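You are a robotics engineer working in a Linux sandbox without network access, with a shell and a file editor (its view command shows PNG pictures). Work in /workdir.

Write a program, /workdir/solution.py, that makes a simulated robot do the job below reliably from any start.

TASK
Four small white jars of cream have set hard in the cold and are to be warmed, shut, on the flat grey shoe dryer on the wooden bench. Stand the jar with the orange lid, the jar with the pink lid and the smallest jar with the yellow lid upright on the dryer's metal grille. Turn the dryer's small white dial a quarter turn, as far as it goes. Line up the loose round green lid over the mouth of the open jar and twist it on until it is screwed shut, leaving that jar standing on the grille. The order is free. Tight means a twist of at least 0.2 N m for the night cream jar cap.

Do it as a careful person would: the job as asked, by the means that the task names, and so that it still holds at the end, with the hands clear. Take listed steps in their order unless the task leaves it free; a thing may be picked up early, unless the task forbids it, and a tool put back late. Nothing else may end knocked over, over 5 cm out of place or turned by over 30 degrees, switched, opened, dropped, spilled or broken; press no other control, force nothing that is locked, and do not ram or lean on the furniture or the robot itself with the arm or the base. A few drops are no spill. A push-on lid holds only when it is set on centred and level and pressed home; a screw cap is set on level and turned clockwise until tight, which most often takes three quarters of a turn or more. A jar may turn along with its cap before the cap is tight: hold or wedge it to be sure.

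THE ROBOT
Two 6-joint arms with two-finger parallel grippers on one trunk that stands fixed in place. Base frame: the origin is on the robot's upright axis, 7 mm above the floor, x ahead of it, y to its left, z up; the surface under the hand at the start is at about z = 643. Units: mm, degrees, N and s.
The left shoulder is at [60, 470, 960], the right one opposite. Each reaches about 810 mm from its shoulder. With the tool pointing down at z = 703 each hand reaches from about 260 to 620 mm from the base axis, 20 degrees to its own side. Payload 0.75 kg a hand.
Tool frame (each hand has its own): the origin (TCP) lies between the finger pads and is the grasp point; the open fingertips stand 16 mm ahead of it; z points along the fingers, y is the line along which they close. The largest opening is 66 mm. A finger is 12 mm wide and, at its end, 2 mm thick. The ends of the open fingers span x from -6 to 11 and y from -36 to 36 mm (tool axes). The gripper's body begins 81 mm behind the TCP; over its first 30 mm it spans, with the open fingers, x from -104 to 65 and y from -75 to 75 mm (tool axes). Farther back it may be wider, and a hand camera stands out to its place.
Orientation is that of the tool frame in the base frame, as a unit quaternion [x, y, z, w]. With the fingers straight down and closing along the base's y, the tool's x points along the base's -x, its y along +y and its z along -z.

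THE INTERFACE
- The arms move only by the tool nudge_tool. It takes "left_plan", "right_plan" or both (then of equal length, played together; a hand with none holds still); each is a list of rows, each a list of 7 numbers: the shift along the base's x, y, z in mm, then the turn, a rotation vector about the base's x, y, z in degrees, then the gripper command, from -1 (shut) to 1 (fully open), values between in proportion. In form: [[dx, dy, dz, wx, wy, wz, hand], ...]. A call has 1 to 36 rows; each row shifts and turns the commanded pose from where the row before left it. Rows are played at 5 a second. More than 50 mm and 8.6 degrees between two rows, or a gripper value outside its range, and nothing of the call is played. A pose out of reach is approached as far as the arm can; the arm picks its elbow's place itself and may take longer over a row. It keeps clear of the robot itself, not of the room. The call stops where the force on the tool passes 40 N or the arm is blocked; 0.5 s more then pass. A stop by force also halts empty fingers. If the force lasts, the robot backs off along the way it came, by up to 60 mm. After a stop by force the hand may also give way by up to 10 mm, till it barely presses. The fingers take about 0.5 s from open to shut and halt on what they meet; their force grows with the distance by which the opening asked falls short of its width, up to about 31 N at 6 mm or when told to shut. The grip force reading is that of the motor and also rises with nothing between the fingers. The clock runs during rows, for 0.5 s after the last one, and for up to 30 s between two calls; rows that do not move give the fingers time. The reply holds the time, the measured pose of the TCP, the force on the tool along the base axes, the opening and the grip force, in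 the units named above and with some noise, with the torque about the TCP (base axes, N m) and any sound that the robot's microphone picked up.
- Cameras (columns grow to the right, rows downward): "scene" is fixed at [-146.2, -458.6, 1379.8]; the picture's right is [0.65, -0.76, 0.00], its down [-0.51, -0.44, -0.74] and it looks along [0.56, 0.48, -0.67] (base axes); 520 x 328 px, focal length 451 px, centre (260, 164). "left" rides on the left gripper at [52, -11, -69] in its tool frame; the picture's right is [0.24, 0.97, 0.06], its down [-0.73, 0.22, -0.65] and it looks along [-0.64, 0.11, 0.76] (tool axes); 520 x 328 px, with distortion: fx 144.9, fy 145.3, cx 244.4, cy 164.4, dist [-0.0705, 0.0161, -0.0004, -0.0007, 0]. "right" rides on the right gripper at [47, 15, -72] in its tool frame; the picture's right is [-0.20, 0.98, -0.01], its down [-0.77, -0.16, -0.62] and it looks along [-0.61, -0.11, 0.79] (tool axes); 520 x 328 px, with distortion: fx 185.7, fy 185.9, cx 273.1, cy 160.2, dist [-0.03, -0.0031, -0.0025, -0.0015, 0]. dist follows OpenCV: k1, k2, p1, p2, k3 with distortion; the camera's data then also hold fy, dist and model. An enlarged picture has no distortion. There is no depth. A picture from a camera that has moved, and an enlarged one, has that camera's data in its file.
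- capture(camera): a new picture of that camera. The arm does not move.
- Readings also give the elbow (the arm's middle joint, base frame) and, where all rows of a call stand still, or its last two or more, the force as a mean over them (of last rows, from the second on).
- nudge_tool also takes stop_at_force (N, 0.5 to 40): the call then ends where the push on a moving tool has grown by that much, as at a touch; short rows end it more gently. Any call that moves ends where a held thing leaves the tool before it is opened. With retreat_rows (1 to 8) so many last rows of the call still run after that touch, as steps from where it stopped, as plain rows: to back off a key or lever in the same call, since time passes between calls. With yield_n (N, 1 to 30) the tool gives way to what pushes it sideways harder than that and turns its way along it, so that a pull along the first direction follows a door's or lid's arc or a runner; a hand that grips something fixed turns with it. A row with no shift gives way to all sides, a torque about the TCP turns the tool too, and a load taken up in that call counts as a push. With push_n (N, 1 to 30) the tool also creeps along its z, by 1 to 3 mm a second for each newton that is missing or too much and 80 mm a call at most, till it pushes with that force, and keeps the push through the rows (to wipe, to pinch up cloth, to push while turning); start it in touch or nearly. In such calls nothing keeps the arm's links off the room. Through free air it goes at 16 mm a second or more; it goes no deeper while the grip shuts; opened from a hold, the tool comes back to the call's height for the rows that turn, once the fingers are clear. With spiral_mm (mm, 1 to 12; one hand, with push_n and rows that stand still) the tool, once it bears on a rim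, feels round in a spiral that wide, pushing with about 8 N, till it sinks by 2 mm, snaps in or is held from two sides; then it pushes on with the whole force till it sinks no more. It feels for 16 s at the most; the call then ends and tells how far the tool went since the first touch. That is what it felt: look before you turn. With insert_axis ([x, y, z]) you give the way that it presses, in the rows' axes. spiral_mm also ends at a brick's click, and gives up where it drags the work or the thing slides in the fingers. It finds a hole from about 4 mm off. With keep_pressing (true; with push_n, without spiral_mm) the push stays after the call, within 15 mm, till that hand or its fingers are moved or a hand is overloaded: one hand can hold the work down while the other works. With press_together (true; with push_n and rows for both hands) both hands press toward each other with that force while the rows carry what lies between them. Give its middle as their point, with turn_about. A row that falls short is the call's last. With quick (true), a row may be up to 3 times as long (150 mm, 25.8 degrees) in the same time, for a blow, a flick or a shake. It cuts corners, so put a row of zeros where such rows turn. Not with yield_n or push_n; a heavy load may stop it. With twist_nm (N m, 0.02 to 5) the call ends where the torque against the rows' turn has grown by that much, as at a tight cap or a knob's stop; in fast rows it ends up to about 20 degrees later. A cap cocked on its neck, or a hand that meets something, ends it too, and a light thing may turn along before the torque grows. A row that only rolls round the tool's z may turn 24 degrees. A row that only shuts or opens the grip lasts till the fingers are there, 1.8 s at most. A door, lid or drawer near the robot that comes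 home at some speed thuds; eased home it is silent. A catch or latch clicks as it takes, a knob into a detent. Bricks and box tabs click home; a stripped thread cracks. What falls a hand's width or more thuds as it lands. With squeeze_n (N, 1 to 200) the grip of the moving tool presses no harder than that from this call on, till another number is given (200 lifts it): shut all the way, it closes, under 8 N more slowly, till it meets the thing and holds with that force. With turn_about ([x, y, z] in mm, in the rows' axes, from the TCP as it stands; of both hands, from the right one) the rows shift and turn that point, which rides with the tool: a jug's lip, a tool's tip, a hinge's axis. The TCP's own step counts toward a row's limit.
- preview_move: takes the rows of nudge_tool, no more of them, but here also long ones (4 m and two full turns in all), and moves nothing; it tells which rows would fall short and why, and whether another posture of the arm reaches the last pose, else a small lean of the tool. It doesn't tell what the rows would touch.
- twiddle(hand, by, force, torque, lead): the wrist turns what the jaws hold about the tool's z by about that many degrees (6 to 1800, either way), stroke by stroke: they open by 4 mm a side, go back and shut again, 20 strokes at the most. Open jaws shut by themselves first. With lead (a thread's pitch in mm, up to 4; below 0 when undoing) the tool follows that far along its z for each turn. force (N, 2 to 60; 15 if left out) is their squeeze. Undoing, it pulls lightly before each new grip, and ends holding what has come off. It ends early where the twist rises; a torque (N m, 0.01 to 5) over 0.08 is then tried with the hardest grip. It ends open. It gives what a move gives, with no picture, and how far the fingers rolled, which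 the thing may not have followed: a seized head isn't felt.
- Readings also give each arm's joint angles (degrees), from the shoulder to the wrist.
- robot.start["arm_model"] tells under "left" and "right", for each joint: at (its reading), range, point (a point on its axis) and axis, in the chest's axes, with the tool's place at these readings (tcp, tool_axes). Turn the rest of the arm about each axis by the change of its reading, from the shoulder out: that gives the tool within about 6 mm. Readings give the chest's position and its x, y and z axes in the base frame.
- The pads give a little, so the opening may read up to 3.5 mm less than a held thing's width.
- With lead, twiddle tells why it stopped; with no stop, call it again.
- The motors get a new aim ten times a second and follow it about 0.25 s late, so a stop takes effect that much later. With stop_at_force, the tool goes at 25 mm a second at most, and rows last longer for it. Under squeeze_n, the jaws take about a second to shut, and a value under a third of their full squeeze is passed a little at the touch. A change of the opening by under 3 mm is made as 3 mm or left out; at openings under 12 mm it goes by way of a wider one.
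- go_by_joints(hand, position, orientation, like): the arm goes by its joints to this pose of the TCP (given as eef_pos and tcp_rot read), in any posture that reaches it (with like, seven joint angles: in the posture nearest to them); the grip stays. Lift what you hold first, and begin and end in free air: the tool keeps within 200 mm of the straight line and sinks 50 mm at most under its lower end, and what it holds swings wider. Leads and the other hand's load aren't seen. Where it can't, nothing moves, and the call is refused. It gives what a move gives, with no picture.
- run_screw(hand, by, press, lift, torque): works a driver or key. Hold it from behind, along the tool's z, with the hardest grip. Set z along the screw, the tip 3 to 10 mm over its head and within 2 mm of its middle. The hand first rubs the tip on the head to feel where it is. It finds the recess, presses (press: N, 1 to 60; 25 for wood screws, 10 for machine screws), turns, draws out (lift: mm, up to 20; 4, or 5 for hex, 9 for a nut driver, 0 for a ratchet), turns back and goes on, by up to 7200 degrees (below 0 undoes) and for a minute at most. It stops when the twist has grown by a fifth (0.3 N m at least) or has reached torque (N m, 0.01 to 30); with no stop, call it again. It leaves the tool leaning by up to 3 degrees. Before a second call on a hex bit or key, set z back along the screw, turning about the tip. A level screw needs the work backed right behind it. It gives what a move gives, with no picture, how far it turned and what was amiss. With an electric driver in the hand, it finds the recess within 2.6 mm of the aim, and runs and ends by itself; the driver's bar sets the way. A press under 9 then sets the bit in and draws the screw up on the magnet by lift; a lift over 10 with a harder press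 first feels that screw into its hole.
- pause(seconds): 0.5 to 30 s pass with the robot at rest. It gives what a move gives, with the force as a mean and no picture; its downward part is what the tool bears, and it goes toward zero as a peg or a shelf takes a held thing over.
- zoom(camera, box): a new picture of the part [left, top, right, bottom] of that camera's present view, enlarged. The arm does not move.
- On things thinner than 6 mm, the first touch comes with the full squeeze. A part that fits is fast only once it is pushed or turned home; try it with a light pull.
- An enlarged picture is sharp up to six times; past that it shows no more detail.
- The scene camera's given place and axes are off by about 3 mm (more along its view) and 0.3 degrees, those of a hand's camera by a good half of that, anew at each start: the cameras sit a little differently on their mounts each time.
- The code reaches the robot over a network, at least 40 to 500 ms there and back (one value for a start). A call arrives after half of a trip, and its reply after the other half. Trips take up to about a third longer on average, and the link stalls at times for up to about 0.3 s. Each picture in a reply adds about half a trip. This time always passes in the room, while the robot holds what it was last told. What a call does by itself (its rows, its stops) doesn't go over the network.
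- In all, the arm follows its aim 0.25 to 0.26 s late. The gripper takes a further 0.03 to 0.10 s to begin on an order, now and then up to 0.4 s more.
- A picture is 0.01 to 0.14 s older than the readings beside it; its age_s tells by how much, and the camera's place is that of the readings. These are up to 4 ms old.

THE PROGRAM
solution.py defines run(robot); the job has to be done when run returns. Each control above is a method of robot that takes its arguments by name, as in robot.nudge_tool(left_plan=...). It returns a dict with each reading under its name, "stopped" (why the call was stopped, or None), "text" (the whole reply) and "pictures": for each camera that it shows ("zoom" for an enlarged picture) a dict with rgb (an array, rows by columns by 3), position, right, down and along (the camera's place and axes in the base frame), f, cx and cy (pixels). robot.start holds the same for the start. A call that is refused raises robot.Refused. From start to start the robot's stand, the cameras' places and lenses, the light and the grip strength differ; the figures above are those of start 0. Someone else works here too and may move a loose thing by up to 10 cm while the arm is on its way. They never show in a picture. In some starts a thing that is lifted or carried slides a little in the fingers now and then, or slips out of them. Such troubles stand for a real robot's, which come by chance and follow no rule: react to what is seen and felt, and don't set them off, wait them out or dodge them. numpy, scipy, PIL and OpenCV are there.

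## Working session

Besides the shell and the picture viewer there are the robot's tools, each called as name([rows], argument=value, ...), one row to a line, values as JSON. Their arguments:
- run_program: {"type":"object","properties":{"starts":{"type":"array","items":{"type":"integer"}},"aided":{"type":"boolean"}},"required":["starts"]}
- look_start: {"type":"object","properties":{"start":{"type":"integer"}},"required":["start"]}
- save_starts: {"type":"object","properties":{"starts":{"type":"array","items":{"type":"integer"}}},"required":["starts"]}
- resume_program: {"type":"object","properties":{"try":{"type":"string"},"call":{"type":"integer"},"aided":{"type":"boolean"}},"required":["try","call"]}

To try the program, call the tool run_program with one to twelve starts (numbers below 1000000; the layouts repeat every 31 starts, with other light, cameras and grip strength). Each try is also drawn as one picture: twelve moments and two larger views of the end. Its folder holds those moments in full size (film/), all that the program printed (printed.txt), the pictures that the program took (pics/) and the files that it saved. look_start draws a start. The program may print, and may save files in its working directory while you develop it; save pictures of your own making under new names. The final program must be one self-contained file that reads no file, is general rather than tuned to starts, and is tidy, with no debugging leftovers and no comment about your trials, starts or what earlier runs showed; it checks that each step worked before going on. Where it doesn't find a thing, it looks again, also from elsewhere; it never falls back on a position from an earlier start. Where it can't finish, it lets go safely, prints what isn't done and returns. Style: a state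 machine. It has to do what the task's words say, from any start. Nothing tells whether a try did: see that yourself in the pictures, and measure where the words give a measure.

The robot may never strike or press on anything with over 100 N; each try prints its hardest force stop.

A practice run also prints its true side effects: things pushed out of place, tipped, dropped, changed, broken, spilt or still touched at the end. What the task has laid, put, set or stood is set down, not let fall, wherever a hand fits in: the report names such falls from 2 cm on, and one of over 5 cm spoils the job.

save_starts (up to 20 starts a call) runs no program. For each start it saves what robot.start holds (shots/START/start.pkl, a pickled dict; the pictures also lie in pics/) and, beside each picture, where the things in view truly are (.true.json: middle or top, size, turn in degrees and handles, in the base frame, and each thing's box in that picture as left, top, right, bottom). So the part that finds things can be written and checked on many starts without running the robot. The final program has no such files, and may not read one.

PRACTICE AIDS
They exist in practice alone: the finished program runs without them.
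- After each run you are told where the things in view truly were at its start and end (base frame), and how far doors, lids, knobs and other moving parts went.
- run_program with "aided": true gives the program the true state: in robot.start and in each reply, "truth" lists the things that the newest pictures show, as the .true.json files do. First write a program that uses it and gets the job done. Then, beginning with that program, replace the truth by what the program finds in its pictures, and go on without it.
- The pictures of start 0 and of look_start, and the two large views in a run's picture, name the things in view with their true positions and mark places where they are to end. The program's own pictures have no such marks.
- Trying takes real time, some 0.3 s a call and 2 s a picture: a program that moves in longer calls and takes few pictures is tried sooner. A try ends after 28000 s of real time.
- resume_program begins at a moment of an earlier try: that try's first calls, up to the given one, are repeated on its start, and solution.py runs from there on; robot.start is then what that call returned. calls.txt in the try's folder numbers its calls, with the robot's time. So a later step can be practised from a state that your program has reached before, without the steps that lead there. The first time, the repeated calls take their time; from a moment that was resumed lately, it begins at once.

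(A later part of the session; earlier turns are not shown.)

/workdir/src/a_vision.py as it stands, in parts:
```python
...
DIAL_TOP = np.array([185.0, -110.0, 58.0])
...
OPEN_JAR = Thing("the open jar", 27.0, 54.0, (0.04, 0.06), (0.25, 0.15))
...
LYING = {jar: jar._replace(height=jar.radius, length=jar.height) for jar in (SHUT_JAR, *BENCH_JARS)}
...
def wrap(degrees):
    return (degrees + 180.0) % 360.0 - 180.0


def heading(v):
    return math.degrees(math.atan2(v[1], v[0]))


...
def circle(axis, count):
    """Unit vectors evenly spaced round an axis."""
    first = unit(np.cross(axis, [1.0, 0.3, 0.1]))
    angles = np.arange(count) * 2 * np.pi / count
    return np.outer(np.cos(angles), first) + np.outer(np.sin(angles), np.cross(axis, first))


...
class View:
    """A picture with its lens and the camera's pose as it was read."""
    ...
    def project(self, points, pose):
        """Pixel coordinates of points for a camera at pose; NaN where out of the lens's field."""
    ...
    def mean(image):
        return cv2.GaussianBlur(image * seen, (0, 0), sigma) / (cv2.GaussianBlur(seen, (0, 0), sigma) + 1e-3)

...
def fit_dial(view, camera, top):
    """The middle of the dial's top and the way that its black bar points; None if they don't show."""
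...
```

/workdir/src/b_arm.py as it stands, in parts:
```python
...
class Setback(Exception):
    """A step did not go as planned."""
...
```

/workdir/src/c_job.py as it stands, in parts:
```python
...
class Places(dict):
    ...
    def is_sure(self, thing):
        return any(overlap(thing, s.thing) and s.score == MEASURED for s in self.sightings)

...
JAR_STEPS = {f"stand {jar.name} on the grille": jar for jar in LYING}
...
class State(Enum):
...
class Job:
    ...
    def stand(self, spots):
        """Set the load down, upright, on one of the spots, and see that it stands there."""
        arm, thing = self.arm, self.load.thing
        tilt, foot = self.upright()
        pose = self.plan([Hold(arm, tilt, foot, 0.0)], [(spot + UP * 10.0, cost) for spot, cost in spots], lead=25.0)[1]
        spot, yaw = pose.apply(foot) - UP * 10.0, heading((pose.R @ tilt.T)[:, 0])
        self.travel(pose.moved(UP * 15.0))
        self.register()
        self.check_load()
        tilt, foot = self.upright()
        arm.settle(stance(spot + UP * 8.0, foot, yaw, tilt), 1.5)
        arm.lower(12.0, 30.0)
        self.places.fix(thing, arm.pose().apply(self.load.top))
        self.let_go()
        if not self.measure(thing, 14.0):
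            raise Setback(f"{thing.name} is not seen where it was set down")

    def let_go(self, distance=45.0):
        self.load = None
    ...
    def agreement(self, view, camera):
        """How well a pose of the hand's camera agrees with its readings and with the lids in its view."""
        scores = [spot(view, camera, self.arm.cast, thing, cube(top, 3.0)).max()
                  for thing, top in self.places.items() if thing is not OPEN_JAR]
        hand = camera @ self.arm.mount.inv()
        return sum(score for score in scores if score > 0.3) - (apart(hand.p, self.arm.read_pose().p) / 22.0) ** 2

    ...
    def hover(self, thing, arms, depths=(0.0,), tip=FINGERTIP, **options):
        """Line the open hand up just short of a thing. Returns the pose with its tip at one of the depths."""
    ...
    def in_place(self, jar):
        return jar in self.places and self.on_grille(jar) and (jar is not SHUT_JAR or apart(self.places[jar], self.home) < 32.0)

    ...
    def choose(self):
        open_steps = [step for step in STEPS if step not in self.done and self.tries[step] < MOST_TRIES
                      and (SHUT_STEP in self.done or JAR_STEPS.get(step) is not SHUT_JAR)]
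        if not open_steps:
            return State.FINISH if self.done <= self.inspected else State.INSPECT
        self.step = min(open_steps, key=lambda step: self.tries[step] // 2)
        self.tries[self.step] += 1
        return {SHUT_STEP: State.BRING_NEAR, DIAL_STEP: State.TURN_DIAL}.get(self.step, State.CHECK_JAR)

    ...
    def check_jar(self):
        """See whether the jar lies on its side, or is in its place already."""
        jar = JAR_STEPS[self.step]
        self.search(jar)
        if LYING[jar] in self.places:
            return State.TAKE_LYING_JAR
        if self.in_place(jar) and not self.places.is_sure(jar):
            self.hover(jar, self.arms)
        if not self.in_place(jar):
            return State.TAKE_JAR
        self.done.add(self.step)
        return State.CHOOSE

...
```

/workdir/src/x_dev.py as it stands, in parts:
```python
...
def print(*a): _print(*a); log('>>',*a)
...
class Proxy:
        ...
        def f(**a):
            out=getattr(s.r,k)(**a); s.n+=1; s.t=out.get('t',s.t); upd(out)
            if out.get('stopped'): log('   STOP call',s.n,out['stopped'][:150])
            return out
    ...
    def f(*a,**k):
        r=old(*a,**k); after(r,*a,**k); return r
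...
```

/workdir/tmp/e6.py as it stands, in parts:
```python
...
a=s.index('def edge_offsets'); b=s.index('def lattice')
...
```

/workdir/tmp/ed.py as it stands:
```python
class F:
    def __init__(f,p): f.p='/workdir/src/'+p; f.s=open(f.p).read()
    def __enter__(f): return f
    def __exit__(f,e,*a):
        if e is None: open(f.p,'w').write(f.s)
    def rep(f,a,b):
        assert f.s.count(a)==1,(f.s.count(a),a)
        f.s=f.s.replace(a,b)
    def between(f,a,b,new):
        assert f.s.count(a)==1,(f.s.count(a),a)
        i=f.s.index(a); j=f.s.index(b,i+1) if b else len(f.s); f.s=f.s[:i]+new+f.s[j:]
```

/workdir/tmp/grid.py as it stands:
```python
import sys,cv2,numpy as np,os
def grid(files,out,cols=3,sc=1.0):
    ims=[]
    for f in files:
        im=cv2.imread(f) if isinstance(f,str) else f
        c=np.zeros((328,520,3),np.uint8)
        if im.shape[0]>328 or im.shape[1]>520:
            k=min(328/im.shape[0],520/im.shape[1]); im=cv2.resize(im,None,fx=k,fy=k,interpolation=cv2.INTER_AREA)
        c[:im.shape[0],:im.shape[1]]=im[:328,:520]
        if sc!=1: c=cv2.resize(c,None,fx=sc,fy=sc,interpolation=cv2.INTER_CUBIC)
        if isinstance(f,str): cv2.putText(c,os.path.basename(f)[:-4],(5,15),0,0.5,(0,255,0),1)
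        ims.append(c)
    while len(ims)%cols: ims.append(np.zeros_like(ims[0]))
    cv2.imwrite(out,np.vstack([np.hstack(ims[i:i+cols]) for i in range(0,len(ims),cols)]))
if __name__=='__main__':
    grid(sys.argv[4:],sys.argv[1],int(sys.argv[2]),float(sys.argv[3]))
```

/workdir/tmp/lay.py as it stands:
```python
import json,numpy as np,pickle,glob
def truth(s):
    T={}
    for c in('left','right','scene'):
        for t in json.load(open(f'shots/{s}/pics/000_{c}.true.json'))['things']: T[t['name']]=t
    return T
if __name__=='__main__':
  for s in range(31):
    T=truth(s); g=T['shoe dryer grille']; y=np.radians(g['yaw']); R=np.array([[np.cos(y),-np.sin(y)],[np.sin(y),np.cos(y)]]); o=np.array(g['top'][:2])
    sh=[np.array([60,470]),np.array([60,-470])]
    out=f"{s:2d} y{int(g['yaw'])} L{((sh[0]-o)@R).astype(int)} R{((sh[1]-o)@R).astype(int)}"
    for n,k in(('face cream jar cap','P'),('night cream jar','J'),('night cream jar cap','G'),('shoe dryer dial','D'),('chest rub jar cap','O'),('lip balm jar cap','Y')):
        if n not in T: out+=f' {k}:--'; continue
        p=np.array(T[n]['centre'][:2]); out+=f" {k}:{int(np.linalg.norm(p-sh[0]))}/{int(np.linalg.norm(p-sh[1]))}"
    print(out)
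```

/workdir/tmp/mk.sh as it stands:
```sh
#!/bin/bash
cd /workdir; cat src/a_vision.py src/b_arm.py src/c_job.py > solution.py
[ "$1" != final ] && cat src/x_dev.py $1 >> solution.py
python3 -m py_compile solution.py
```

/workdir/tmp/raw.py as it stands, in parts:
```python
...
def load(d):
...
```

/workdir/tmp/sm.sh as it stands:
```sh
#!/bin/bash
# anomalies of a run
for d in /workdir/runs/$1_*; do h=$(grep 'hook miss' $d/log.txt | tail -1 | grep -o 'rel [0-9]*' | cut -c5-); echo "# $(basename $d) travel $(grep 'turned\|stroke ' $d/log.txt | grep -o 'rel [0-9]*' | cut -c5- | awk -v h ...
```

View /workdir/tmp/g.png

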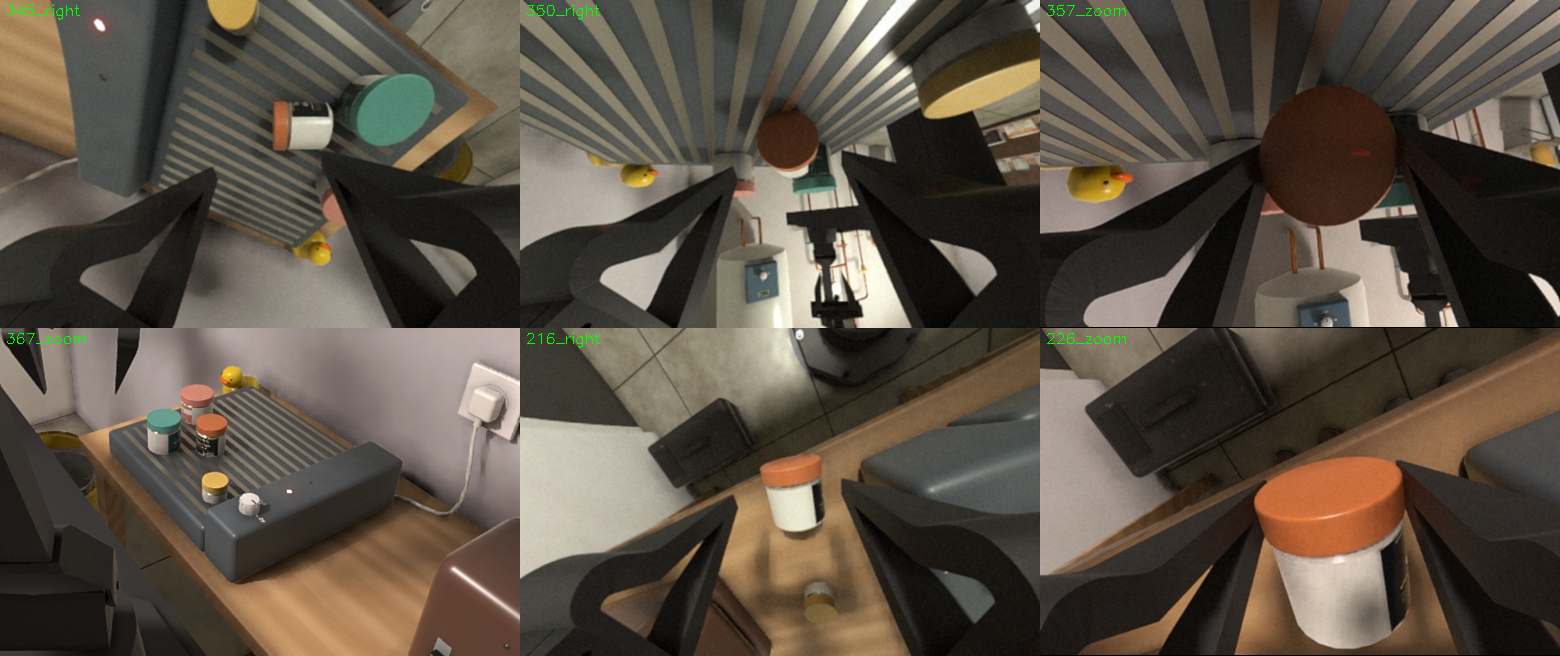

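```bash
cd /workdir/tmp; python3 - <<'E'
from ed import F
with F('c_job.py') as f:
    f.rep('''            raise Setback(f"{thing.name} is not seen where it was set down")
''','''            raise Setback(f"{thing.name} is not seen where it was set down")
        self.upset.discard(thing)
''')
    f.rep('''        if self.in_place(jar) and not self.places.is_sure(jar):
            self.hover(jar, self.arms)
        if not self.in_place(jar):
            return State.TAKE_JAR
''','''        if jar not in self.upset and self.in_place(jar) and not self.places.is_sure(jar):
            self.hover(jar, self.arms)
        if jar in self.upset or not self.in_place(jar):
            return State.TAKE_JAR
''')
    f.rep('"""See whether the jar lies on its side, or is in its place already."""','"""See whether the jar lies on its side, or has been set down in its place already."""')
    f.rep("for thing, top in self.places.items() if thing is not OPEN_JAR]","for thing, top in self.places.items() if thing is not OPEN_JAR and not thing.length]")
    f.rep('''        self.step = min(open_steps, key=lambda step: self.tries[step] // 2)
''','''        urgent = [step for step, jar in JAR_STEPS.items() if LYING[jar] in self.places]
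        self.step = min(open_steps, key=lambda step: self.tries[step] // 2 - 2 * (step in urgent))
''')
E
cd ..; bash tmp/mk.sh; grep -n "upset" src/c_job.py
```

```text
154:        self.done, self.inspected, self.upset = set(), set(), set()
343:        self.upset.discard(thing)
370:        doubt = 0.25 * (on_dryer == (thing in BENCH_JARS)) * (thing in THINGS and thing not in self.upset)
375:        for thing in (*THINGS, *(LYING[jar] for jar in self.upset if jar in LYING)):
461:        self.upset.add(thing)
519:            self.upset.add(thing)
716:        if jar not in self.upset and self.in_place(jar) and not self.places.is_sure(jar):
718:        if jar in self.upset or not self.in_place(jar):
826:            back = [] if thing in self.upset else [(origin, 20.0 * self.tries[State.RECOVER] - 30.0)]
```

run_program(starts=[100,101,102,103,104,105,106,107,108,109,110,111], aided=true)

```text
start 100: the program ran to its end; ended at 346 s after 283 calls; force stops 0; side effects: none; picture: runs/037_start100/film.png
truly, at the start (base frame, mm): chest rub jar middle [487.0, -513.0, 684.0], turned -179.0 degrees; shoe dryer grille top [624.0, -213.0, 709.0], turned -91.0 degrees; lip balm jar middle [609.0, -526.0, 673.0], turned -175.0 degrees; face cream jar middle [524.0, -18.0, 683.0], turned -165.0 degrees; shoe dryer dial middle [511.0, -396.0, 758.0], turned to 0.0 degrees (shut 0.0, open 90.0); night cream jar middle [530.0, -132.0, 736.0], turned 179.0 degrees; face cream jar cap middle [524.0, -18.0, 705.0], turned -165.0 degrees; night cream jar cap middle [528.0, -302.0, 715.0], turned 179.0 degrees; chest rub jar cap middle [487.0, -513.0, 707.0], turned -179.0 degrees; shoe dryer middle [624.0, -248.0, 704.0], turned -91.0 degrees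; lip balm jar cap middle [609.0, -526.0, 685.0], turned -175.0 degrees
truly, at the end (base frame, mm): chest rub jar middle [561.0, -250.0, 734.0], turned -149.0 degrees; shoe dryer grille top [624.0, -213.0, 709.0], turned -91.0 degrees; lip balm jar middle [641.0, -294.0, 723.0], turned -162.0 degrees; face cream jar middle [620.0, -172.0, 733.0], turned 169.0 degrees; shoe dryer dial middle [511.0, -396.0, 758.0], turned to 90.0 degrees (shut 0.0, open 90.0); night cream jar middle [521.0, -131.0, 736.0], turned 63.0 degrees; shoe polisher switch middle [525.0, -682.0, 749.0], slid to -0.0 (shut 0.0, open 12.0); chest rub jar cap middle [561.0, -250.0, 757.0], turned -149.0 degrees
truly, parts that move: shoe dryer dial turns from 0 (shut) to 90 (open) degrees: 0 at the start, 0 to 90 on the way, 90 at the end; shoe polisher switch slides from 0 (shut) to 12 (open) mm: -0 at the start, -0 to -0 on the way, -0 at the end
the lid takes a twist of 0.34 N m
the dial stands at 90 degrees

start 101: the program ran to its end; ended at 300 s after 231 calls; force stops 0; side effects: none; picture: runs/037_start101/film.png
truly, at the start (base frame, mm): chest rub jar middle [320.0, -597.0, 682.0], turned 137.0 degrees; shoe dryer grille top [615.0, -439.0, 707.0], turned -130.0 degrees; lip balm jar middle [405.0, -664.0, 671.0], turned 156.0 degrees; face cream jar middle [656.0, -218.0, 681.0], turned 138.0 degrees; shoe dryer dial middle [412.0, -511.0, 756.0], turned to 0.0 degrees (shut 0.0, open 90.0); night cream jar middle [593.0, -316.0, 734.0], turned 140.0 degrees; chest rub jar cap middle [320.0, -597.0, 705.0], turned 137.0 degrees; night cream jar cap middle [484.0, -447.0, 713.0], turned 140.0 degrees; lip balm jar cap middle [405.0, -664.0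, 683.0], turned 156.0 degrees; shoe polisher switch middle [244.0, -742.0, 747.0], slid to -0.0 (shut 0.0, open 12.0); shoe dryer middle [593.0, -466.0, 702.0], turned -130.0 degrees; shoe polisher middle [240.0, -868.0, 757.0], turned -130.0 degrees
truly, at the end (base frame, mm): chest rub jar middle [558.0, -469.0, 732.0], turned 173.0 degrees; shoe dryer grille top [615.0, -439.0, 707.0], turned -130.0 degrees; lip balm jar middle [612.0, -563.0, 721.0], turned -155.0 degrees; face cream jar middle [665.0, -401.0, 731.0], turned 132.0 degrees; shoe dryer dial middle [412.0, -511.0, 756.0], turned to 90.0 degrees (shut 0.0, open 90.0); night cream jar middle [593.0, -306.0, 734.0], turned 17.0 degrees; chest rub jar cap middle [558.0, -469.0, 755.0], turned 173.0 degrees; shoe polisher switch middle [244.0, -742.0, 747.0], slid to -0.0 (shut 0.0, open 12.0); night cream jar cap middle [593.0, -306.0, 758.0], turned -138.0 degrees; shoe dryer middle [592.0, -466.0, 702.0], turned -130.0 degrees; lip balm jar cap middle [612.0, -563.0, 733.0], turned -155.0 degrees; shoe polisher middle [240.0, -868.0, 757.0], turned -130.0 degrees; face cream jar cap middle [665.0, -401.0, 753.0], turned 132.0 degrees
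truly, parts that move: shoe dryer dial turns from 0 (shut) to 90 (open) degrees: 0 at the start, 0 to 90 on the way, 90 at the end; shoe polisher switch slides from 0 (shut) to 12 (open) mm: -0 at the start, -0 to -0 on the way, -0 at the end; polisher brush turns from 0 (shut) to 360 (open) degrees: 0 at the start, 0 to 0 on the way, 0 at the end
the lid takes a twist of 0.28 N m
the dial stands at 90 degrees

start 102: the program ran to its end; ended at 342 s after 224 calls; force stops 0; side effects: none; picture: runs/037_start102/film.png
truly, at the start (base frame, mm): chest rub jar middle [442.0, -549.0, 677.0], turned -175.0 degrees; shoe dryer grille top [575.0, -263.0, 702.0], turned -93.0 degrees; lip balm jar middle [535.0, -567.0, 666.0], turned 165.0 degrees; face cream jar middle [475.0, -62.0, 676.0], turned 174.0 degrees; shoe dryer dial middle [454.0, -441.0, 751.0], turned to 0.0 degrees (shut 0.0, open 90.0); night cream jar middle [485.0, -177.0, 729.0], turned 177.0 degrees; chest rub jar cap middle [442.0, -549.0, 701.0], turned -175.0 degrees; night cream jar cap middle [474.0, -347.0, 708.0], turned 177.0 degrees; face cream jar cap middle [475.0, -62.0, 699.0], turned 174.0 degrees; lip balm jar cap middle [535.0, -567.0, 679.0], turned 165.0 degrees; shoe polisher switch middle [455.0, -726.0, 742.0], slid to -0.0 (shut 0.0, open 12.0); shoe dryer middle [573.0, -297.0, 697.0], turned -93.0 degrees; shoe polisher middle [525.0, -831.0, 752.0], turned -93.0 degrees
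truly, at the end (base frame, mm): chest rub jar middle [548.0, -320.0, 727.0], turned -96.0 degrees; lip balm jar middle [469.0, -273.0, 716.0], turned -167.0 degrees; face cream jar middle [571.0, -218.0, 726.0], turned 58.0 degrees; shoe dryer dial middle [453.0, -440.0, 751.0], turned to 90.0 degrees (shut 0.0, open 90.0); night cream jar middle [485.0, -169.0, 729.0], turned 53.0 degrees; lip balm jar cap middle [469.0, -273.0, 729.0], turned -167.0 degrees; chest rub jar cap middle [548.0, -320.0, 751.0], turned -96.0 degrees; night cream jar cap middle [485.0, -169.0, 754.0], turned -79.0 degrees; shoe dryer middle [572.0, -297.0, 697.0], turned -94.0 degrees; face cream jar cap middle [571.0, -218.0, 749.0], turned 58.0 degrees
truly, parts that move: shoe dryer dial turns from 0 (shut) to 90 (open) degrees: 0 at the start, 0 to 90 on the way, 90 at the end; shoe polisher switch slides from 0 (shut) to 12 (open) mm: -0 at the start, -0 to -0 on the way, -0 at the end; polisher brush turns from 0 (shut) to 360 (open) degrees: -0 at the start, -0 to -0 on the way, -0 at the end
the lid takes a twist of 0.27 N m
the dial stands at 90 degrees

start 103: the program ran to its end; ended at 424 s after 321 calls; force stops 0; side effects: none; picture: runs/037_start103/film.png
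truly, at the start (base frame, mm): chest rub jar middle [516.0, -493.0, 680.0], turned 175.0 degrees; shoe dryer grille top [640.0, -179.0, 705.0], turned -88.0 degrees; lip balm jar middle [637.0, -491.0, 669.0], turned -169.0 degrees; face cream jar middle [516.0, 14.0, 679.0], turned -177.0 degrees; shoe dryer dial middle [535.0, -367.0, 754.0], turned to 0.0 degrees (shut 0.0, open 90.0); night cream jar middle [543.0, -102.0, 732.0], turned -178.0 degrees; chest rub jar cap middle [516.0, -493.0, 703.0], turned 175.0 degrees; face cream jar cap middle [516.0, 14.0, 701.0], turned -177.0 degrees; night cream jar cap middle [548.0, -272.0, 711.0], turned -178.0 degrees; lip balm jar cap middle [637.0, -491.0, 681.0], turned -169.0 degrees; shoe dryer middle [641.0, -214.0, 700.0], turned -88.0 degrees; shoe polisher middle [640.0, -750.0, 755.0], turned -88.0 degrees; shoe dryer plug middle [871.0, -453.0, 855.0], turned -88.0 degrees
truly, at the end (base frame, mm): chest rub jar middle [558.0, -241.0, 730.0], turned -157.0 degrees; lip balm jar middle [658.0, -258.0, 719.0], turned -158.0 degrees; face cream jar middle [635.0, -160.0, 729.0], turned 160.0 degrees; shoe dryer dial middle [535.0, -367.0, 754.0], turned to 90.0 degrees (shut 0.0, open 90.0); night cream jar middle [555.0, -100.0, 732.0], turned 7.0 degrees; chest rub jar cap middle [558.0, -241.0, 753.0], turned -157.0 degrees
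truly, parts that move: shoe dryer dial turns from 0 (shut) to 90 (open) degrees: 0 at the start, 0 to 90 on the way, 90 at the end; shoe polisher switch slides from 0 (shut) to 12 (open) mm: -0 at the start, -0 to -0 on the way, -0 at the end; polisher brush turns from 0 (shut) to 360 (open) degrees: 0 at the start, 0 to 0 on the way, 0 at the end; water heater thermostat turns from 0 (shut) to 270 (open) degrees: 180 at the start, 180 to 180 on the way, 180 at the end
the lid takes a twist of 0.31 N m
the dial stands at 89 degrees

start 104: the program ran to its end; ended at 453 s after 319 calls; force stops 0; side effects: none; picture: runs/037_start104/film.png
truly, at the start (base frame, mm): chest rub jar middle [519.0, -533.0, 680.0], turned 161.0 degrees; shoe dryer grille top [651.0, -234.0, 705.0], turned -89.0 degrees; lip balm jar middle [646.0, -546.0, 669.0], turned 174.0 degrees; face cream jar middle [533.0, -39.0, 679.0], turned -174.0 degrees; shoe dryer dial middle [544.0, -421.0, 754.0], turned to 0.0 degrees (shut 0.0, open 90.0); night cream jar middle [555.0, -156.0, 732.0], turned -179.0 degrees; face cream jar cap middle [533.0, -39.0, 701.0], turned -174.0 degrees; night cream jar cap middle [558.0, -326.0, 711.0], turned -179.0 degrees; chest rub jar cap middle [519.0, -533.0, 703.0], turned 161.0 degrees; shoe dryer middle [652.0, -269.0, 700.0], turned -89.0 degrees; lip balm jar cap middle [646.0, -546.0, 681.0], turned 174.0 degrees; shoe polisher switch middle [567.0, -705.0, 745.0], slid to -0.0 (shut 0.0, open 12.0)
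truly, at the end (base frame, mm): chest rub jar middle [568.0, -315.0, 730.0], turned -125.0 degrees; shoe dryer grille top [651.0, -234.0, 705.0], turned -89.0 degrees; lip balm jar middle [627.0, -234.0, 719.0], turned -156.0 degrees; face cream jar middle [672.0, -310.0, 729.0], turned 134.0 degrees; shoe dryer dial middle [544.0, -421.0, 754.0], turned to 90.0 degrees (shut 0.0, open 90.0); night cream jar middle [567.0, -155.0, 732.0], turned 57.0 degrees
truly, parts that move: shoe dryer dial turns from 0 (shut) to 90 (open) degrees: 0 at the start, 0 to 90 on the way, 90 at the end; shoe polisher switch slides from 0 (shut) to 12 (open) mm: -0 at the start, -0 to -0 on the way, -0 at the end; water heater thermostat turns from 0 (shut) to 270 (open) degrees: 180 at the start, 180 to 180 on the way, 180 at the end
the lid takes a twist of 0.23 N m
TURN_DIAL: the dial is not made out
TURN_DIAL: the dial is not made out
TURN_DIAL: the dial is not made out
TURN_DIAL: the dial is not made out
TURN_DIAL: the dial is not made out
TURN_DIAL: the dial is not made out
Not done: turn the dial as far as it goes

start 105: the program ran to its end; ended at 321 s after 241 calls; force stops 0; side effects: none; picture: runs/037_start105/film.png
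truly, at the start (base frame, mm): chest rub jar middle [300.0, -523.0, 682.0], turned 126.0 degrees; shoe dryer grille top [575.0, -371.0, 706.0], turned -129.0 degrees; lip balm jar middle [385.0, -593.0, 671.0], turned 132.0 degrees; face cream jar middle [617.0, -156.0, 681.0], turned 137.0 degrees; shoe dryer dial middle [373.0, -445.0, 755.0], turned to 0.0 degrees (shut 0.0, open 90.0); night cream jar middle [552.0, -249.0, 733.0], turned 141.0 degrees; chest rub jar cap middle [300.0, -523.0, 705.0], turned 126.0 degrees; night cream jar cap middle [444.0, -381.0, 712.0], turned 141.0 degrees; lip balm jar cap middle [385.0, -593.0, 683.0], turned 132.0 degrees; shoe polisher switch middle [207.0, -677.0, 746.0], slid to -0.0 (shut 0.0, open 12.0); shoe dryer middle [553.0, -398.0, 701.0], turned -129.0 degrees; shoe polisher middle [203.0, -803.0, 756.0], turned -129.0 degrees; face cream jar cap middle [617.0, -156.0, 703.0], turned 137.0 degrees; shoe dryer plug middle [571.0, -729.0, 856.0], turned -129.0 degrees; shoe dryer cord middle [562.0, -701.0, 712.0]
truly, at the end (base frame, mm): chest rub jar middle [518.0, -401.0, 732.0], turned 96.0 degrees; shoe dryer grille top [575.0, -371.0, 706.0], turned -129.0 degrees; lip balm jar middle [596.0, -465.0, 721.0], turned 104.0 degrees; face cream jar middle [624.0, -333.0, 731.0], turned 128.0 degrees; shoe dryer dial middle [373.0, -445.0, 755.0], turned to 90.0 degrees (shut 0.0, open 90.0); night cream jar middle [557.0, -235.0, 733.0], turned 37.0 degrees; chest rub jar cap middle [518.0, -401.0, 755.0], turned 96.0 degrees; shoe polisher switch middle [207.0, -677.0, 746.0], slid to -0.0 (shut 0.0, open 12.0); shoe polisher middle [203.0, -803.0, 756.0], turned -129.0 degrees; shoe dryer middle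 [553.0, -398.0, 701.0], turned -129.0 degrees; lip balm jar cap middle [596.0, -465.0, 733.0], turned 104.0 degrees; shoe dryer plug middle [571.0, -729.0, 856.0], turned -129.0 degrees; night cream jar cap middle [557.0, -235.0, 758.0], turned -123.0 degrees; face cream jar cap middle [624.0, -333.0, 753.0], turned 128.0 degrees
truly, parts that move: shoe dryer dial turns from 0 (shut) to 90 (open) degrees: 0 at the start, 0 to 90 on the way, 90 at the end; shoe polisher switch slides from 0 (shut) to 12 (open) mm: -0 at the start, -0 to -0 on the way, -0 at the end; polisher brush turns from 0 (shut) to 360 (open) degrees: 0 at the start, 0 to 0 on the way, 0 at the end
the lid takes a twist of 0.31 N m
the dial stands at 90 degrees

start 106: the program ran to its end; ended at 391 s after 235 calls; force stops 0; side effects: none; picture: runs/037_start106/film.png
truly, at the start (base frame, mm): chest rub jar middle [606.0, 418.0, 681.0], turned -137.0 degrees; shoe dryer grille top [458.0, 699.0, 706.0], turned -40.0 degrees; lip balm jar middle [681.0, 490.0, 670.0], turned -120.0 degrees; face cream jar middle [236.0, 742.0, 680.0], turned -129.0 degrees; shoe dryer dial middle [527.0, 495.0, 755.0], turned to 0.0 degrees (shut 0.0, open 90.0); night cream jar middle [336.0, 679.0, 733.0], turned -130.0 degrees; night cream jar cap middle [465.0, 568.0, 712.0], turned -130.0 degrees; chest rub jar cap middle [606.0, 418.0, 704.0], turned -137.0 degrees; shoe dryer middle [485.0, 676.0, 701.0], turned -40.0 degrees; face cream jar cap middle [236.0, 742.0, 702.0], turned -129.0 degrees
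truly, at the end (base frame, mm): chest rub jar middle [491.0, 642.0, 731.0], turned -110.0 degrees; shoe dryer grille top [458.0, 699.0, 706.0], turned -40.0 degrees; lip balm jar middle [539.0, 732.0, 720.0], turned -93.0 degrees; face cream jar middle [421.0, 748.0, 730.0], turned 141.0 degrees; shoe dryer dial middle [527.0, 495.0, 755.0], turned to 90.0 degrees (shut 0.0, open 90.0); night cream jar middle [323.0, 680.0, 733.0], turned 105.0 degrees; night cream jar cap middle [323.0, 680.0, 758.0], turned -27.0 degrees; chest rub jar cap middle [491.0, 642.0, 754.0], turned -110.0 degrees; face cream jar cap middle [421.0, 748.0, 752.0], turned 141.0 degrees; shoe dryer middle [485.0, 676.0, 701.0], turned -40.0 degrees; lip balm jar cap middle [539.0, 732.0, 732.0], turned -93.0 degrees
truly, parts that move: shoe dryer dial turns from 0 (shut) to 90 (open) degrees: 0 at the start, 0 to 90 on the way, 90 at the end; polisher brush turns from 0 (shut) to 360 (open) degrees: 0 at the start, 0 to 0 on the way, 0 at the end
the lid takes a twist of 0.28 N m
the dial stands at 90 degrees

start 107: the program ran to its end; ended at 390 s after 315 calls; force stops 1, the hardest at 40 N; side effects: none; picture: runs/037_start107/film.png
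truly, at the start (base frame, mm): chest rub jar middle [366.0, -383.0, 674.0], turned -173.0 degrees; shoe dryer grille top [450.0, -81.0, 698.0], turned -84.0 degrees; lip balm jar middle [477.0, -388.0, 663.0], turned -171.0 degrees; face cream jar middle [317.0, 100.0, 673.0], turned -175.0 degrees; shoe dryer dial middle [361.0, -277.0, 748.0], turned to 0.0 degrees (shut 0.0, open 90.0); night cream jar middle [346.0, -12.0, 725.0], turned -174.0 degrees; chest rub jar cap middle [366.0, -383.0, 697.0], turned -173.0 degrees; face cream jar cap middle [317.0, 100.0, 695.0], turned -175.0 degrees; lip balm jar cap middle [477.0, -388.0, 675.0], turned -171.0 degrees; night cream jar cap middle [365.0, -181.0, 704.0], turned -174.0 degrees; shoe polisher switch middle [411.0, -558.0, 738.0], slid to -0.0 (shut 0.0, open 12.0); shoe polisher middle [499.0, -649.0, 748.0], turned -84.0 degrees; shoe dryer middle [454.0, -115.0, 693.0], turned -84.0 degrees; shoe dryer plug middle [703.0, -334.0, 848.0], turned -84.0 degrees; rubber duck middle [582.0, 121.0, 686.0], turned -174.0 degrees; shoe dryer cord middle [676.0, -321.0, 704.0]
truly, at the end (base frame, mm): chest rub jar middle [431.0, -143.0, 724.0], turned 152.0 degrees; shoe dryer grille top [450.0, -81.0, 698.0], turned -84.0 degrees; lip balm jar middle [514.0, -175.0, 713.0], turned -108.0 degrees; face cream jar middle [455.0, 18.0, 723.0], turned -128.0 degrees; shoe dryer dial middle [361.0, -277.0, 748.0], turned to 90.0 degrees (shut 0.0, open 90.0); night cream jar middle [345.0, -11.0, 725.0], turned 55.0 degrees; night cream jar cap middle [345.0, -11.0, 750.0], turned -99.0 degrees; face cream jar cap middle [455.0, 18.0, 745.0], turned -128.0 degrees
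truly, parts that move: shoe dryer dial turns from 0 (shut) to 90 (open) degrees: 0 at the start, 0 to 90 on the way, 90 at the end; shoe polisher switch slides from 0 (shut) to 12 (open) mm: -0 at the start, -0 to -0 on the way, -0 at the end; polisher brush turns from 0 (shut) to 360 (open) degrees: 0 at the start, 0 to 0 on the way, 0 at the end
a stroke ends early: stopped in row 3 (right hand): the force on the tool passed its limit at 40 N (the readings are from after the stop); the commanded pose is now the measured one
the lid takes a twist of 0.33 N m
the dial stands at 89 degrees

start 108: the program ran to its end; ended at 335 s after 235 calls; force stops 0; side effects: none; picture: runs/037_start108/film.png
truly, at the start (base frame, mm): chest rub jar middle [423.0, -624.0, 678.0], turned -171.0 degrees; shoe dryer grille top [581.0, -349.0, 702.0], turned -96.0 degrees; lip balm jar middle [536.0, -636.0, 667.0], turned 170.0 degrees; face cream jar middle [485.0, -144.0, 677.0], turned 166.0 degrees; shoe dryer dial middle [453.0, -521.0, 752.0], turned to 0.0 degrees (shut 0.0, open 90.0); night cream jar middle [495.0, -259.0, 729.0], turned 174.0 degrees; night cream jar cap middle [478.0, -429.0, 708.0], turned 174.0 degrees; chest rub jar cap middle [423.0, -624.0, 701.0], turned -171.0 degrees; face cream jar cap middle [485.0, -144.0, 699.0], turned 166.0 degrees; lip balm jar cap middle [536.0, -636.0, 679.0], turned 170.0 degrees; shoe dryer middle [578.0, -383.0, 697.0], turned -96.0 degrees
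truly, at the end (base frame, mm): chest rub jar middle [552.0, -406.0, 728.0], turned -99.0 degrees; shoe dryer grille top [581.0, -349.0, 702.0], turned -96.0 degrees; lip balm jar middle [582.0, -307.0, 717.0], turned -113.0 degrees; face cream jar middle [474.0, -358.0, 727.0], turned 114.0 degrees; shoe dryer dial middle [453.0, -521.0, 752.0], turned to 90.0 degrees (shut 0.0, open 90.0); night cream jar middle [499.0, -256.0, 729.0], turned 57.0 degrees; face cream jar cap middle [474.0, -358.0, 749.0], turned 114.0 degrees; chest rub jar cap middle [552.0, -406.0, 751.0], turned -99.0 degrees; night cream jar cap middle [499.0, -256.0, 754.0], turned -89.0 degrees; lip balm jar cap middle [582.0, -307.0, 729.0], turned -113.0 degrees; shoe dryer middle [578.0, -383.0, 697.0], turned -96.0 degrees
truly, parts that move: shoe dryer dial turns from 0 (shut) to 90 (open) degrees: 0 at the start, 0 to 90 on the way, 90 at the end; shoe polisher switch slides from 0 (shut) to 12 (open) mm: -0 at the start, -0 to -0 on the way, -0 at the end
the lid takes a twist of 0.29 N m
the dial stands at 90 degrees

start 109: the program ran to its end; ended at 359 s after 305 calls; force stops 0; side effects: none; picture: runs/037_start109/film.png
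truly, at the start (base frame, mm): chest rub jar middle [278.0, -695.0, 685.0], turned 138.0 degrees; shoe dryer grille top [598.0, -598.0, 710.0], turned -139.0 degrees; lip balm jar middle [350.0, -776.0, 674.0], turned 149.0 degrees; face cream jar middle [672.0, -392.0, 684.0], turned 119.0 degrees; shoe dryer dial middle [386.0, -637.0, 759.0], turned to 0.0 degrees (shut 0.0, open 90.0); night cream jar middle [596.0, -474.0, 737.0], turned 131.0 degrees; night cream jar cap middle [468.0, -586.0, 716.0], turned 131.0 degrees; chest rub jar cap middle [278.0, -695.0, 708.0], turned 138.0 degrees; shoe dryer middle [572.0, -621.0, 705.0], turned -139.0 degrees; lip balm jar cap middle [350.0, -776.0, 686.0], turned 149.0 degrees; face cream jar cap middle [672.0, -392.0, 706.0], turned 119.0 degrees
truly, at the end (base frame, mm): chest rub jar middle [536.0, -618.0, 735.0], turned 166.0 degrees; lip balm jar middle [516.0, -531.0, 724.0], turned -151.0 degrees; face cream jar middle [624.0, -568.0, 734.0], turned 93.0 degrees; shoe dryer dial middle [386.0, -637.0, 759.0], turned to 90.0 degrees (shut 0.0, open 90.0); night cream jar middle [596.0, -472.0, 737.0], turned -52.0 degrees; lip balm jar cap middle [516.0, -531.0, 736.0], turned -151.0 degrees; night cream jar cap middle [596.0, -472.0, 761.0], turned 155.0 degrees; chest rub jar cap middle [536.0, -618.0, 758.0], turned 166.0 degrees
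truly, parts that move: shoe dryer dial turns from 0 (shut) to 90 (open) degrees: 0 at the start, 0 to 90 on the way, 90 at the end
the lid takes a twist of 0.33 N m
TURN_DIAL: the dial is not made out
TURN_DIAL: the dial is not made out
TURN_DIAL: the dial is not made out
TURN_DIAL: the dial is not made out
TURN_DIAL: the dial is not made out
TURN_DIAL: the dial is not made out
Not done: turn the dial as far as it goes

start 110: the program ran to its end; ended at 308 s after 225 calls; force stops 0; side effects: none; picture: runs/037_start110/film.png
truly, at the start (base frame, mm): chest rub jar middle [446.0, -604.0, 677.0], turned 170.0 degrees; shoe dryer grille top [570.0, -291.0, 701.0], turned -87.0 degrees; lip balm jar middle [577.0, -592.0, 666.0], turned -175.0 degrees; face cream jar middle [459.0, -104.0, 676.0], turned -180.0 degrees; shoe dryer dial middle [468.0, -481.0, 751.0], turned to 0.0 degrees (shut 0.0, open 90.0); night cream jar middle [472.0, -215.0, 728.0], turned -177.0 degrees; face cream jar cap middle [459.0, -104.0, 698.0], turned -180.0 degrees; night cream jar cap middle [479.0, -385.0, 708.0], turned -177.0 degrees; chest rub jar cap middle [446.0, -604.0, 700.0], turned 170.0 degrees; shoe dryer middle [572.0, -326.0, 696.0], turned -87.0 degrees
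truly, at the end (base frame, mm): chest rub jar middle [548.0, -352.0, 727.0], turned -156.0 degrees; shoe dryer grille top [570.0, -291.0, 701.0], turned -87.0 degrees; lip balm jar middle [564.0, -251.0, 716.0], turned -138.0 degrees; face cream jar middle [466.0, -316.0, 726.0], turned 109.0 degrees; shoe dryer dial middle [469.0, -481.0, 751.0], turned to 90.0 degrees (shut 0.0, open 90.0); night cream jar middle [471.0, -203.0, 728.0], turned 55.0 degrees; face cream jar cap middle [466.0, -316.0, 748.0], turned 109.0 degrees; night cream jar cap middle [471.0, -203.0, 753.0], turned -130.0 degrees; chest rub jar cap middle [548.0, -352.0, 750.0], turned -156.0 degrees; lip balm jar cap middle [564.0, -251.0, 728.0], turned -138.0 degrees; shoe dryer middle [572.0, -326.0, 696.0], turned -87.0 degrees
truly, parts that move: shoe dryer dial turns from 0 (shut) to 90 (open) degrees: 0 at the start, 0 to 90 on the way, 90 at the end
the lid takes a twist of 0.32 N m
the dial stands at 90 degrees

start 111: the program ran to its end; ended at 285 s after 234 calls; force stops 0; side effects: none; picture: runs/037_start111/film.png
truly, at the start (base frame, mm): chest rub jar middle [276.0, -464.0, 672.0], turned 176.0 degrees; shoe dryer grille top [416.0, -168.0, 696.0], turned -95.0 degrees; lip balm jar middle [373.0, -477.0, 661.0], turned -178.0 degrees; face cream jar middle [315.0, 39.0, 671.0], turned 175.0 degrees; shoe dryer dial middle [292.0, -343.0, 746.0], turned to 0.0 degrees (shut 0.0, open 90.0); night cream jar middle [328.0, -80.0, 723.0], turned 175.0 degrees; face cream jar cap middle [315.0, 39.0, 693.0], turned 175.0 degrees; chest rub jar cap middle [276.0, -464.0, 695.0], turned 176.0 degrees; lip balm jar cap middle [373.0, -477.0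, 673.0], turned -178.0 degrees; night cream jar cap middle [314.0, -250.0, 703.0], turned 175.0 degrees; shoe polisher switch middle [287.0, -629.0, 736.0], slid to -0.0 (shut 0.0, open 12.0); shoe dryer middle [413.0, -203.0, 691.0], turned -95.0 degrees; shoe dryer plug middle [616.0, -465.0, 846.0], turned -95.0 degrees; shoe polisher middle [356.0, -735.0, 746.0], turned -95.0 degrees; rubber duck middle [545.0, 7.0, 684.0], turned -179.0 degrees; shoe dryer cord middle [593.0, -447.0, 702.0]
truly, at the end (base frame, mm): chest rub jar middle [385.0, -226.0, 722.0], turned -149.0 degrees; shoe dryer grille top [416.0, -168.0, 696.0], turned -95.0 degrees; lip balm jar middle [487.0, -213.0, 711.0], turned -147.0 degrees; face cream jar middle [436.0, -107.0, 721.0], turned 155.0 degrees; shoe dryer dial middle [292.0, -343.0, 746.0], turned to 90.0 degrees (shut 0.0, open 90.0); night cream jar middle [325.0, -70.0, 723.0], turned 51.0 degrees; chest rub jar cap middle [385.0, -226.0, 745.0], turned -149.0 degrees; night cream jar cap middle [325.0, -70.0, 748.0], turned -104.0 degrees; face cream jar cap middle [436.0, -107.0, 743.0], turned 155.0 degrees; shoe dryer middle [413.0, -203.0, 691.0], turned -95.0 degrees; lip balm jar cap middle [487.0, -213.0, 723.0], turned -147.0 degrees
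truly, parts that move: shoe dryer dial turns from 0 (shut) to 90 (open) degrees: 0 at the start, 0 to 90 on the way, 90 at the end; shoe polisher switch slides from 0 (shut) to 12 (open) mm: -0 at the start, -0 to -0 on the way, -0 at the end
the lid takes a twist of 0.38 N m
the dial stands at 90 degrees
```

```bash
cd /workdir; bash tmp/sm.sh 037; cat tmp/ld.py; python3 - <<'E'
import pickle,sys,cv2
sys.path.insert(0,'tmp')
from grid import grid
ims=[]
for s in (104,109):
    D=[d for d in pickle.load(open(f'runs/037_start{s}/data.pkl','rb')) if d['tag']=='dial']
    ims+=[d['pic']['rgb'][...,::-1] for d in D[:3]]
grid(ims,'tmp/g.png',3)
E
```

```text
# 037_start100 travel 226 260 260  insp 0.94 0.92 0.93 0.88 
# 037_start101 travel 195 255 262  insp 0.77 0.96 0.86 0.66 
# 037_start102 travel 222 261 262  insp 0.96 0.82 0.86 0.88 
# 037_start103 travel 217 258 259 260  insp 0.82 0.97 0.80 0.86 
# 037_start104 travel 231 255 259  insp 0.87 0.92 0.99 0.78 
>> TURN_DIAL: the dial is not made out
>> TURN_DIAL: the dial is not made out
>> TURN_DIAL: the dial is not made out
>> TURN_DIAL: the dial is not made out
>> TURN_DIAL: the dial is not made out
>> TURN_DIAL: the dial is not made out
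>> Not done: turn the dial as far as it goes
# 037_start105 travel 214 260 260  insp 0.95 0.74 0.75 0.88 
# 037_start106 travel 188 256 258  insp 0.96 0.89 0.96 0.97 
# 037_start107 travel 231 255 260 260  insp 0.46 0.61 0.59 0.41 
 STOP call 109 stopped in row 3 (right hand): the force on the tool passed its limit at 40 N (the readings are from after the stop
# 037_start108 travel 227 260 260  insp 0.68 0.71 0.88 0.80 
# 037_start109 travel 234 256 260 260  insp 0.84 0.90 0.83 0.83 
>> TURN_DIAL: the dial is not made out
>> TURN_DIAL: the dial is not made out
>> TURN_DIAL: the dial is not made out
>> TURN_DIAL: the dial is not made out
>> TURN_DIAL: the dial is not made out
>> TURN_DIAL: the dial is not made out
>> Not done: turn the dial as far as it goes
# 037_start110 travel 221 261 261  insp 0.95 0.88 0.91 0.97 
# 037_start111 travel 225 257 259  insp 0.98 0.77 0.76 0.92 
import sys,json,cv2,pickle,glob,numpy as np
sys.path.insert(0,'/workdir/src'); sys.path.insert(0,'/workdir/tmp')
from a_vision import *
from lay import truth
from grid import grid
np.set_printoptions(precision=1,suppress=True,linewidth=170)
def pic(path):
    j=json.load(open(path+'.json')); j['rgb']=cv2.imread(path+'.png')[...,::-1].copy(); return View(j)
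def dryer(T):
    g=T['shoe dryer grille']; return Pose(g['top'],rot([0,0,g['yaw']]))
```

View /workdir/tmp/g.png

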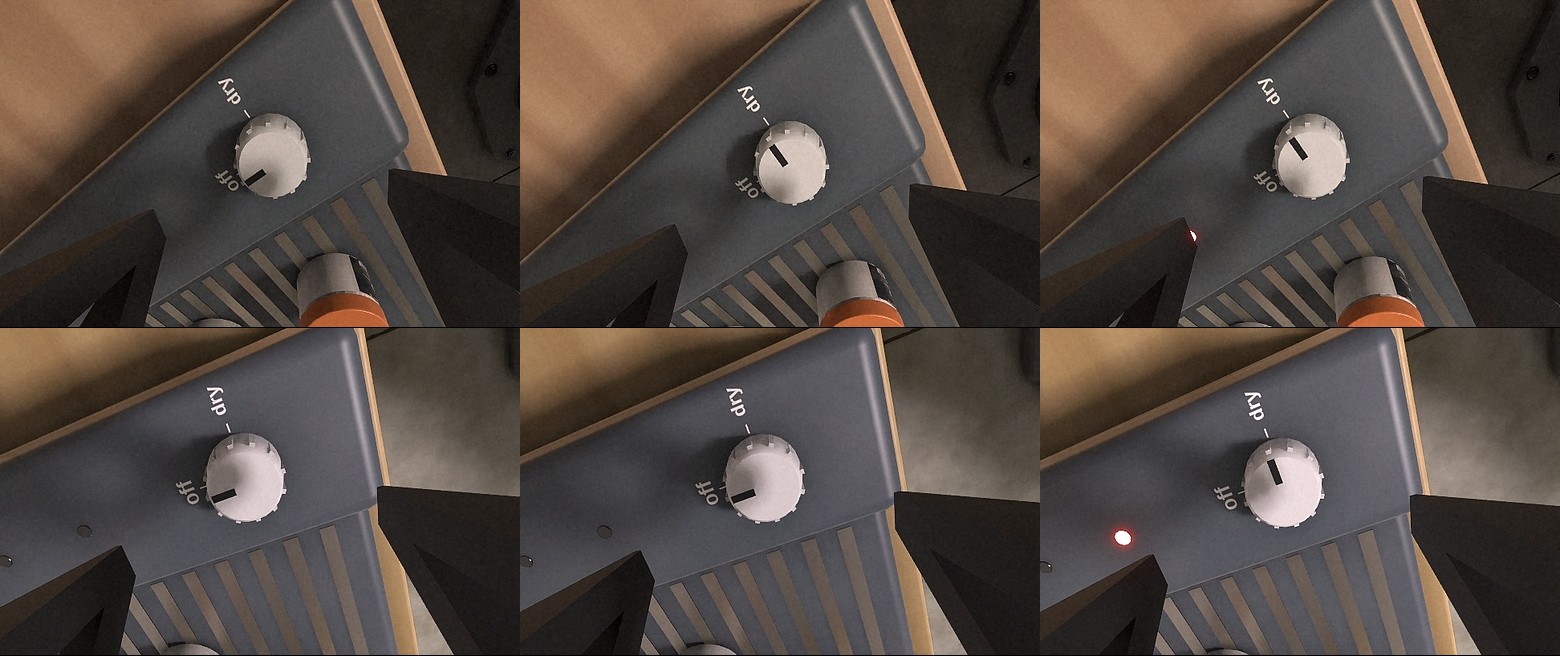

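```bash
cd /workdir; cat > tmp/t11.py <<'E'
from ld import *
import a_vision as V
ims=[]; rows=[]
for r in sorted(sum([glob.glob(f'/workdir/runs/{g}_*') for g in sys.argv[1:]],[])):
    try: D=[d for d in pickle.load(open(r+'/data.pkl','rb')) if d['tag']=='dial']
    except Exception as e: continue
    out=[]
    for d in D[:4]:
        v=View(d['pic']); got=[]
        old=V.fit_shape
        def fs(*a):
            x,f=old(*a); got.append((x,f,a[4])); return x,f
        V.fit_shape=fs; fit=V.fit_dial(v,v.pose,DIAL_TOP); V.fit_shape=old
        x,f,sh=got[0]
        out.append(f"{f.mean():.2f} {x.round()} {'--' if fit is None else round(wrap(90-heading(fit[1])))}")
        if fit is None and len(ims)<6:
            im=cv2.resize(v.rgb[...,::-1].copy(),None,fx=3,fy=3,interpolation=cv2.INTER_CUBIC); px=v.project(sh(x)[0],v.pose)*3
            for p,ok in zip(px,f): cv2.circle(im,tuple(p.astype(int).tolist()),1,(0,255,0) if ok else (0,0,255),-1)
            c=px.mean(0).astype(int); ims.append(im[max(c[1]-164,0):c[1]+164,max(c[0]-260,0):c[0]+260])
    print(r.split('/')[-1],' | '.join(out).replace('. ',' ').replace('.]',']').replace('  ',' '))
if ims: grid(ims,'/workdir/tmp/g.png',3)
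E
python3 tmp/t11.py 035 037
```

```text
035_start13 0.85 [-0 -1 -1] 0 | 0.88 [-1 -1 -1] 90
035_start21 0.65 [ 0 -0 -0] 0 | 0.64 [ 0 -0 -0] 89
035_start24 0.85 [-5 -1 -1] 0 | 0.82 [-5 -1 -1] 89
035_start25 0.81 [ 0 -1 -1] 0 | 0.83 [ 0 -1 -0] 90
035_start26 0.42 [ 0 -0 -0] -1 | 0.83 [ 1 -0 -2] 90
035_start27 0.62 [ 0 -0 -0] 0 | 0.44 [-0 -0 0] 89
035_start28 0.44 [ 0 -0 -0] 0 | 0.81 [ 0 -1 -1] 90
035_start29 0.56 [-0 -0 -0] 0 | 0.81 [-0 -1 -1] 90
035_start30 0.39 [ 0 -0 -0] 0 | 0.83 [ 1 -0 -1] 90
037_start100 0.54 [-0 -0 -0] 1 | 0.81 [ 0 -1 0] 90
037_start101 0.88 [ 1 -1 -1] 0 | 0.57 [ 0 -0 -0] 90
037_start102 0.54 [ 0 -0 -0] -1 | 0.82 [ 0 -1 0] 90
037_start103 0.51 [ 0 -0 -0] 0 | 0.54 [-0 -0 -0] 90
037_start104 0.49 [ 0 -0 -0] 0 | 0.92 [ 0 -1 -1] -- | 0.54 [ 0 -0 -0] -- | 0.74 [-0 -0 -0] --
037_start105 0.88 [ 1 -1 0] 0 | 0.89 [ 1 -1 0] 90
037_start106 0.35 [-0 -0 -0] 0 | 0.90 [-0 -1 -1] 90
037_start107 0.43 [ 0 -0 -0] 0 | 0.85 [-0 -1 -1] 90
037_start108 0.86 [-1 -1 -1] 1 | 0.86 [-1 -1 -1] 90
037_start109 0.36 [-0 -0 0] -- | 0.33 [-0 -0 -0] 1 | 0.83 [-0 -1 -1] -- | 0.75 [ 0 -0 -0] --
037_start110 0.83 [-1 -1 -1] 1 | 0.83 [-0 -1 -1] 90
037_start111 0.29 [-0 -0 -0] -- | 0.85 [ 0 -1 -0] 89
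```

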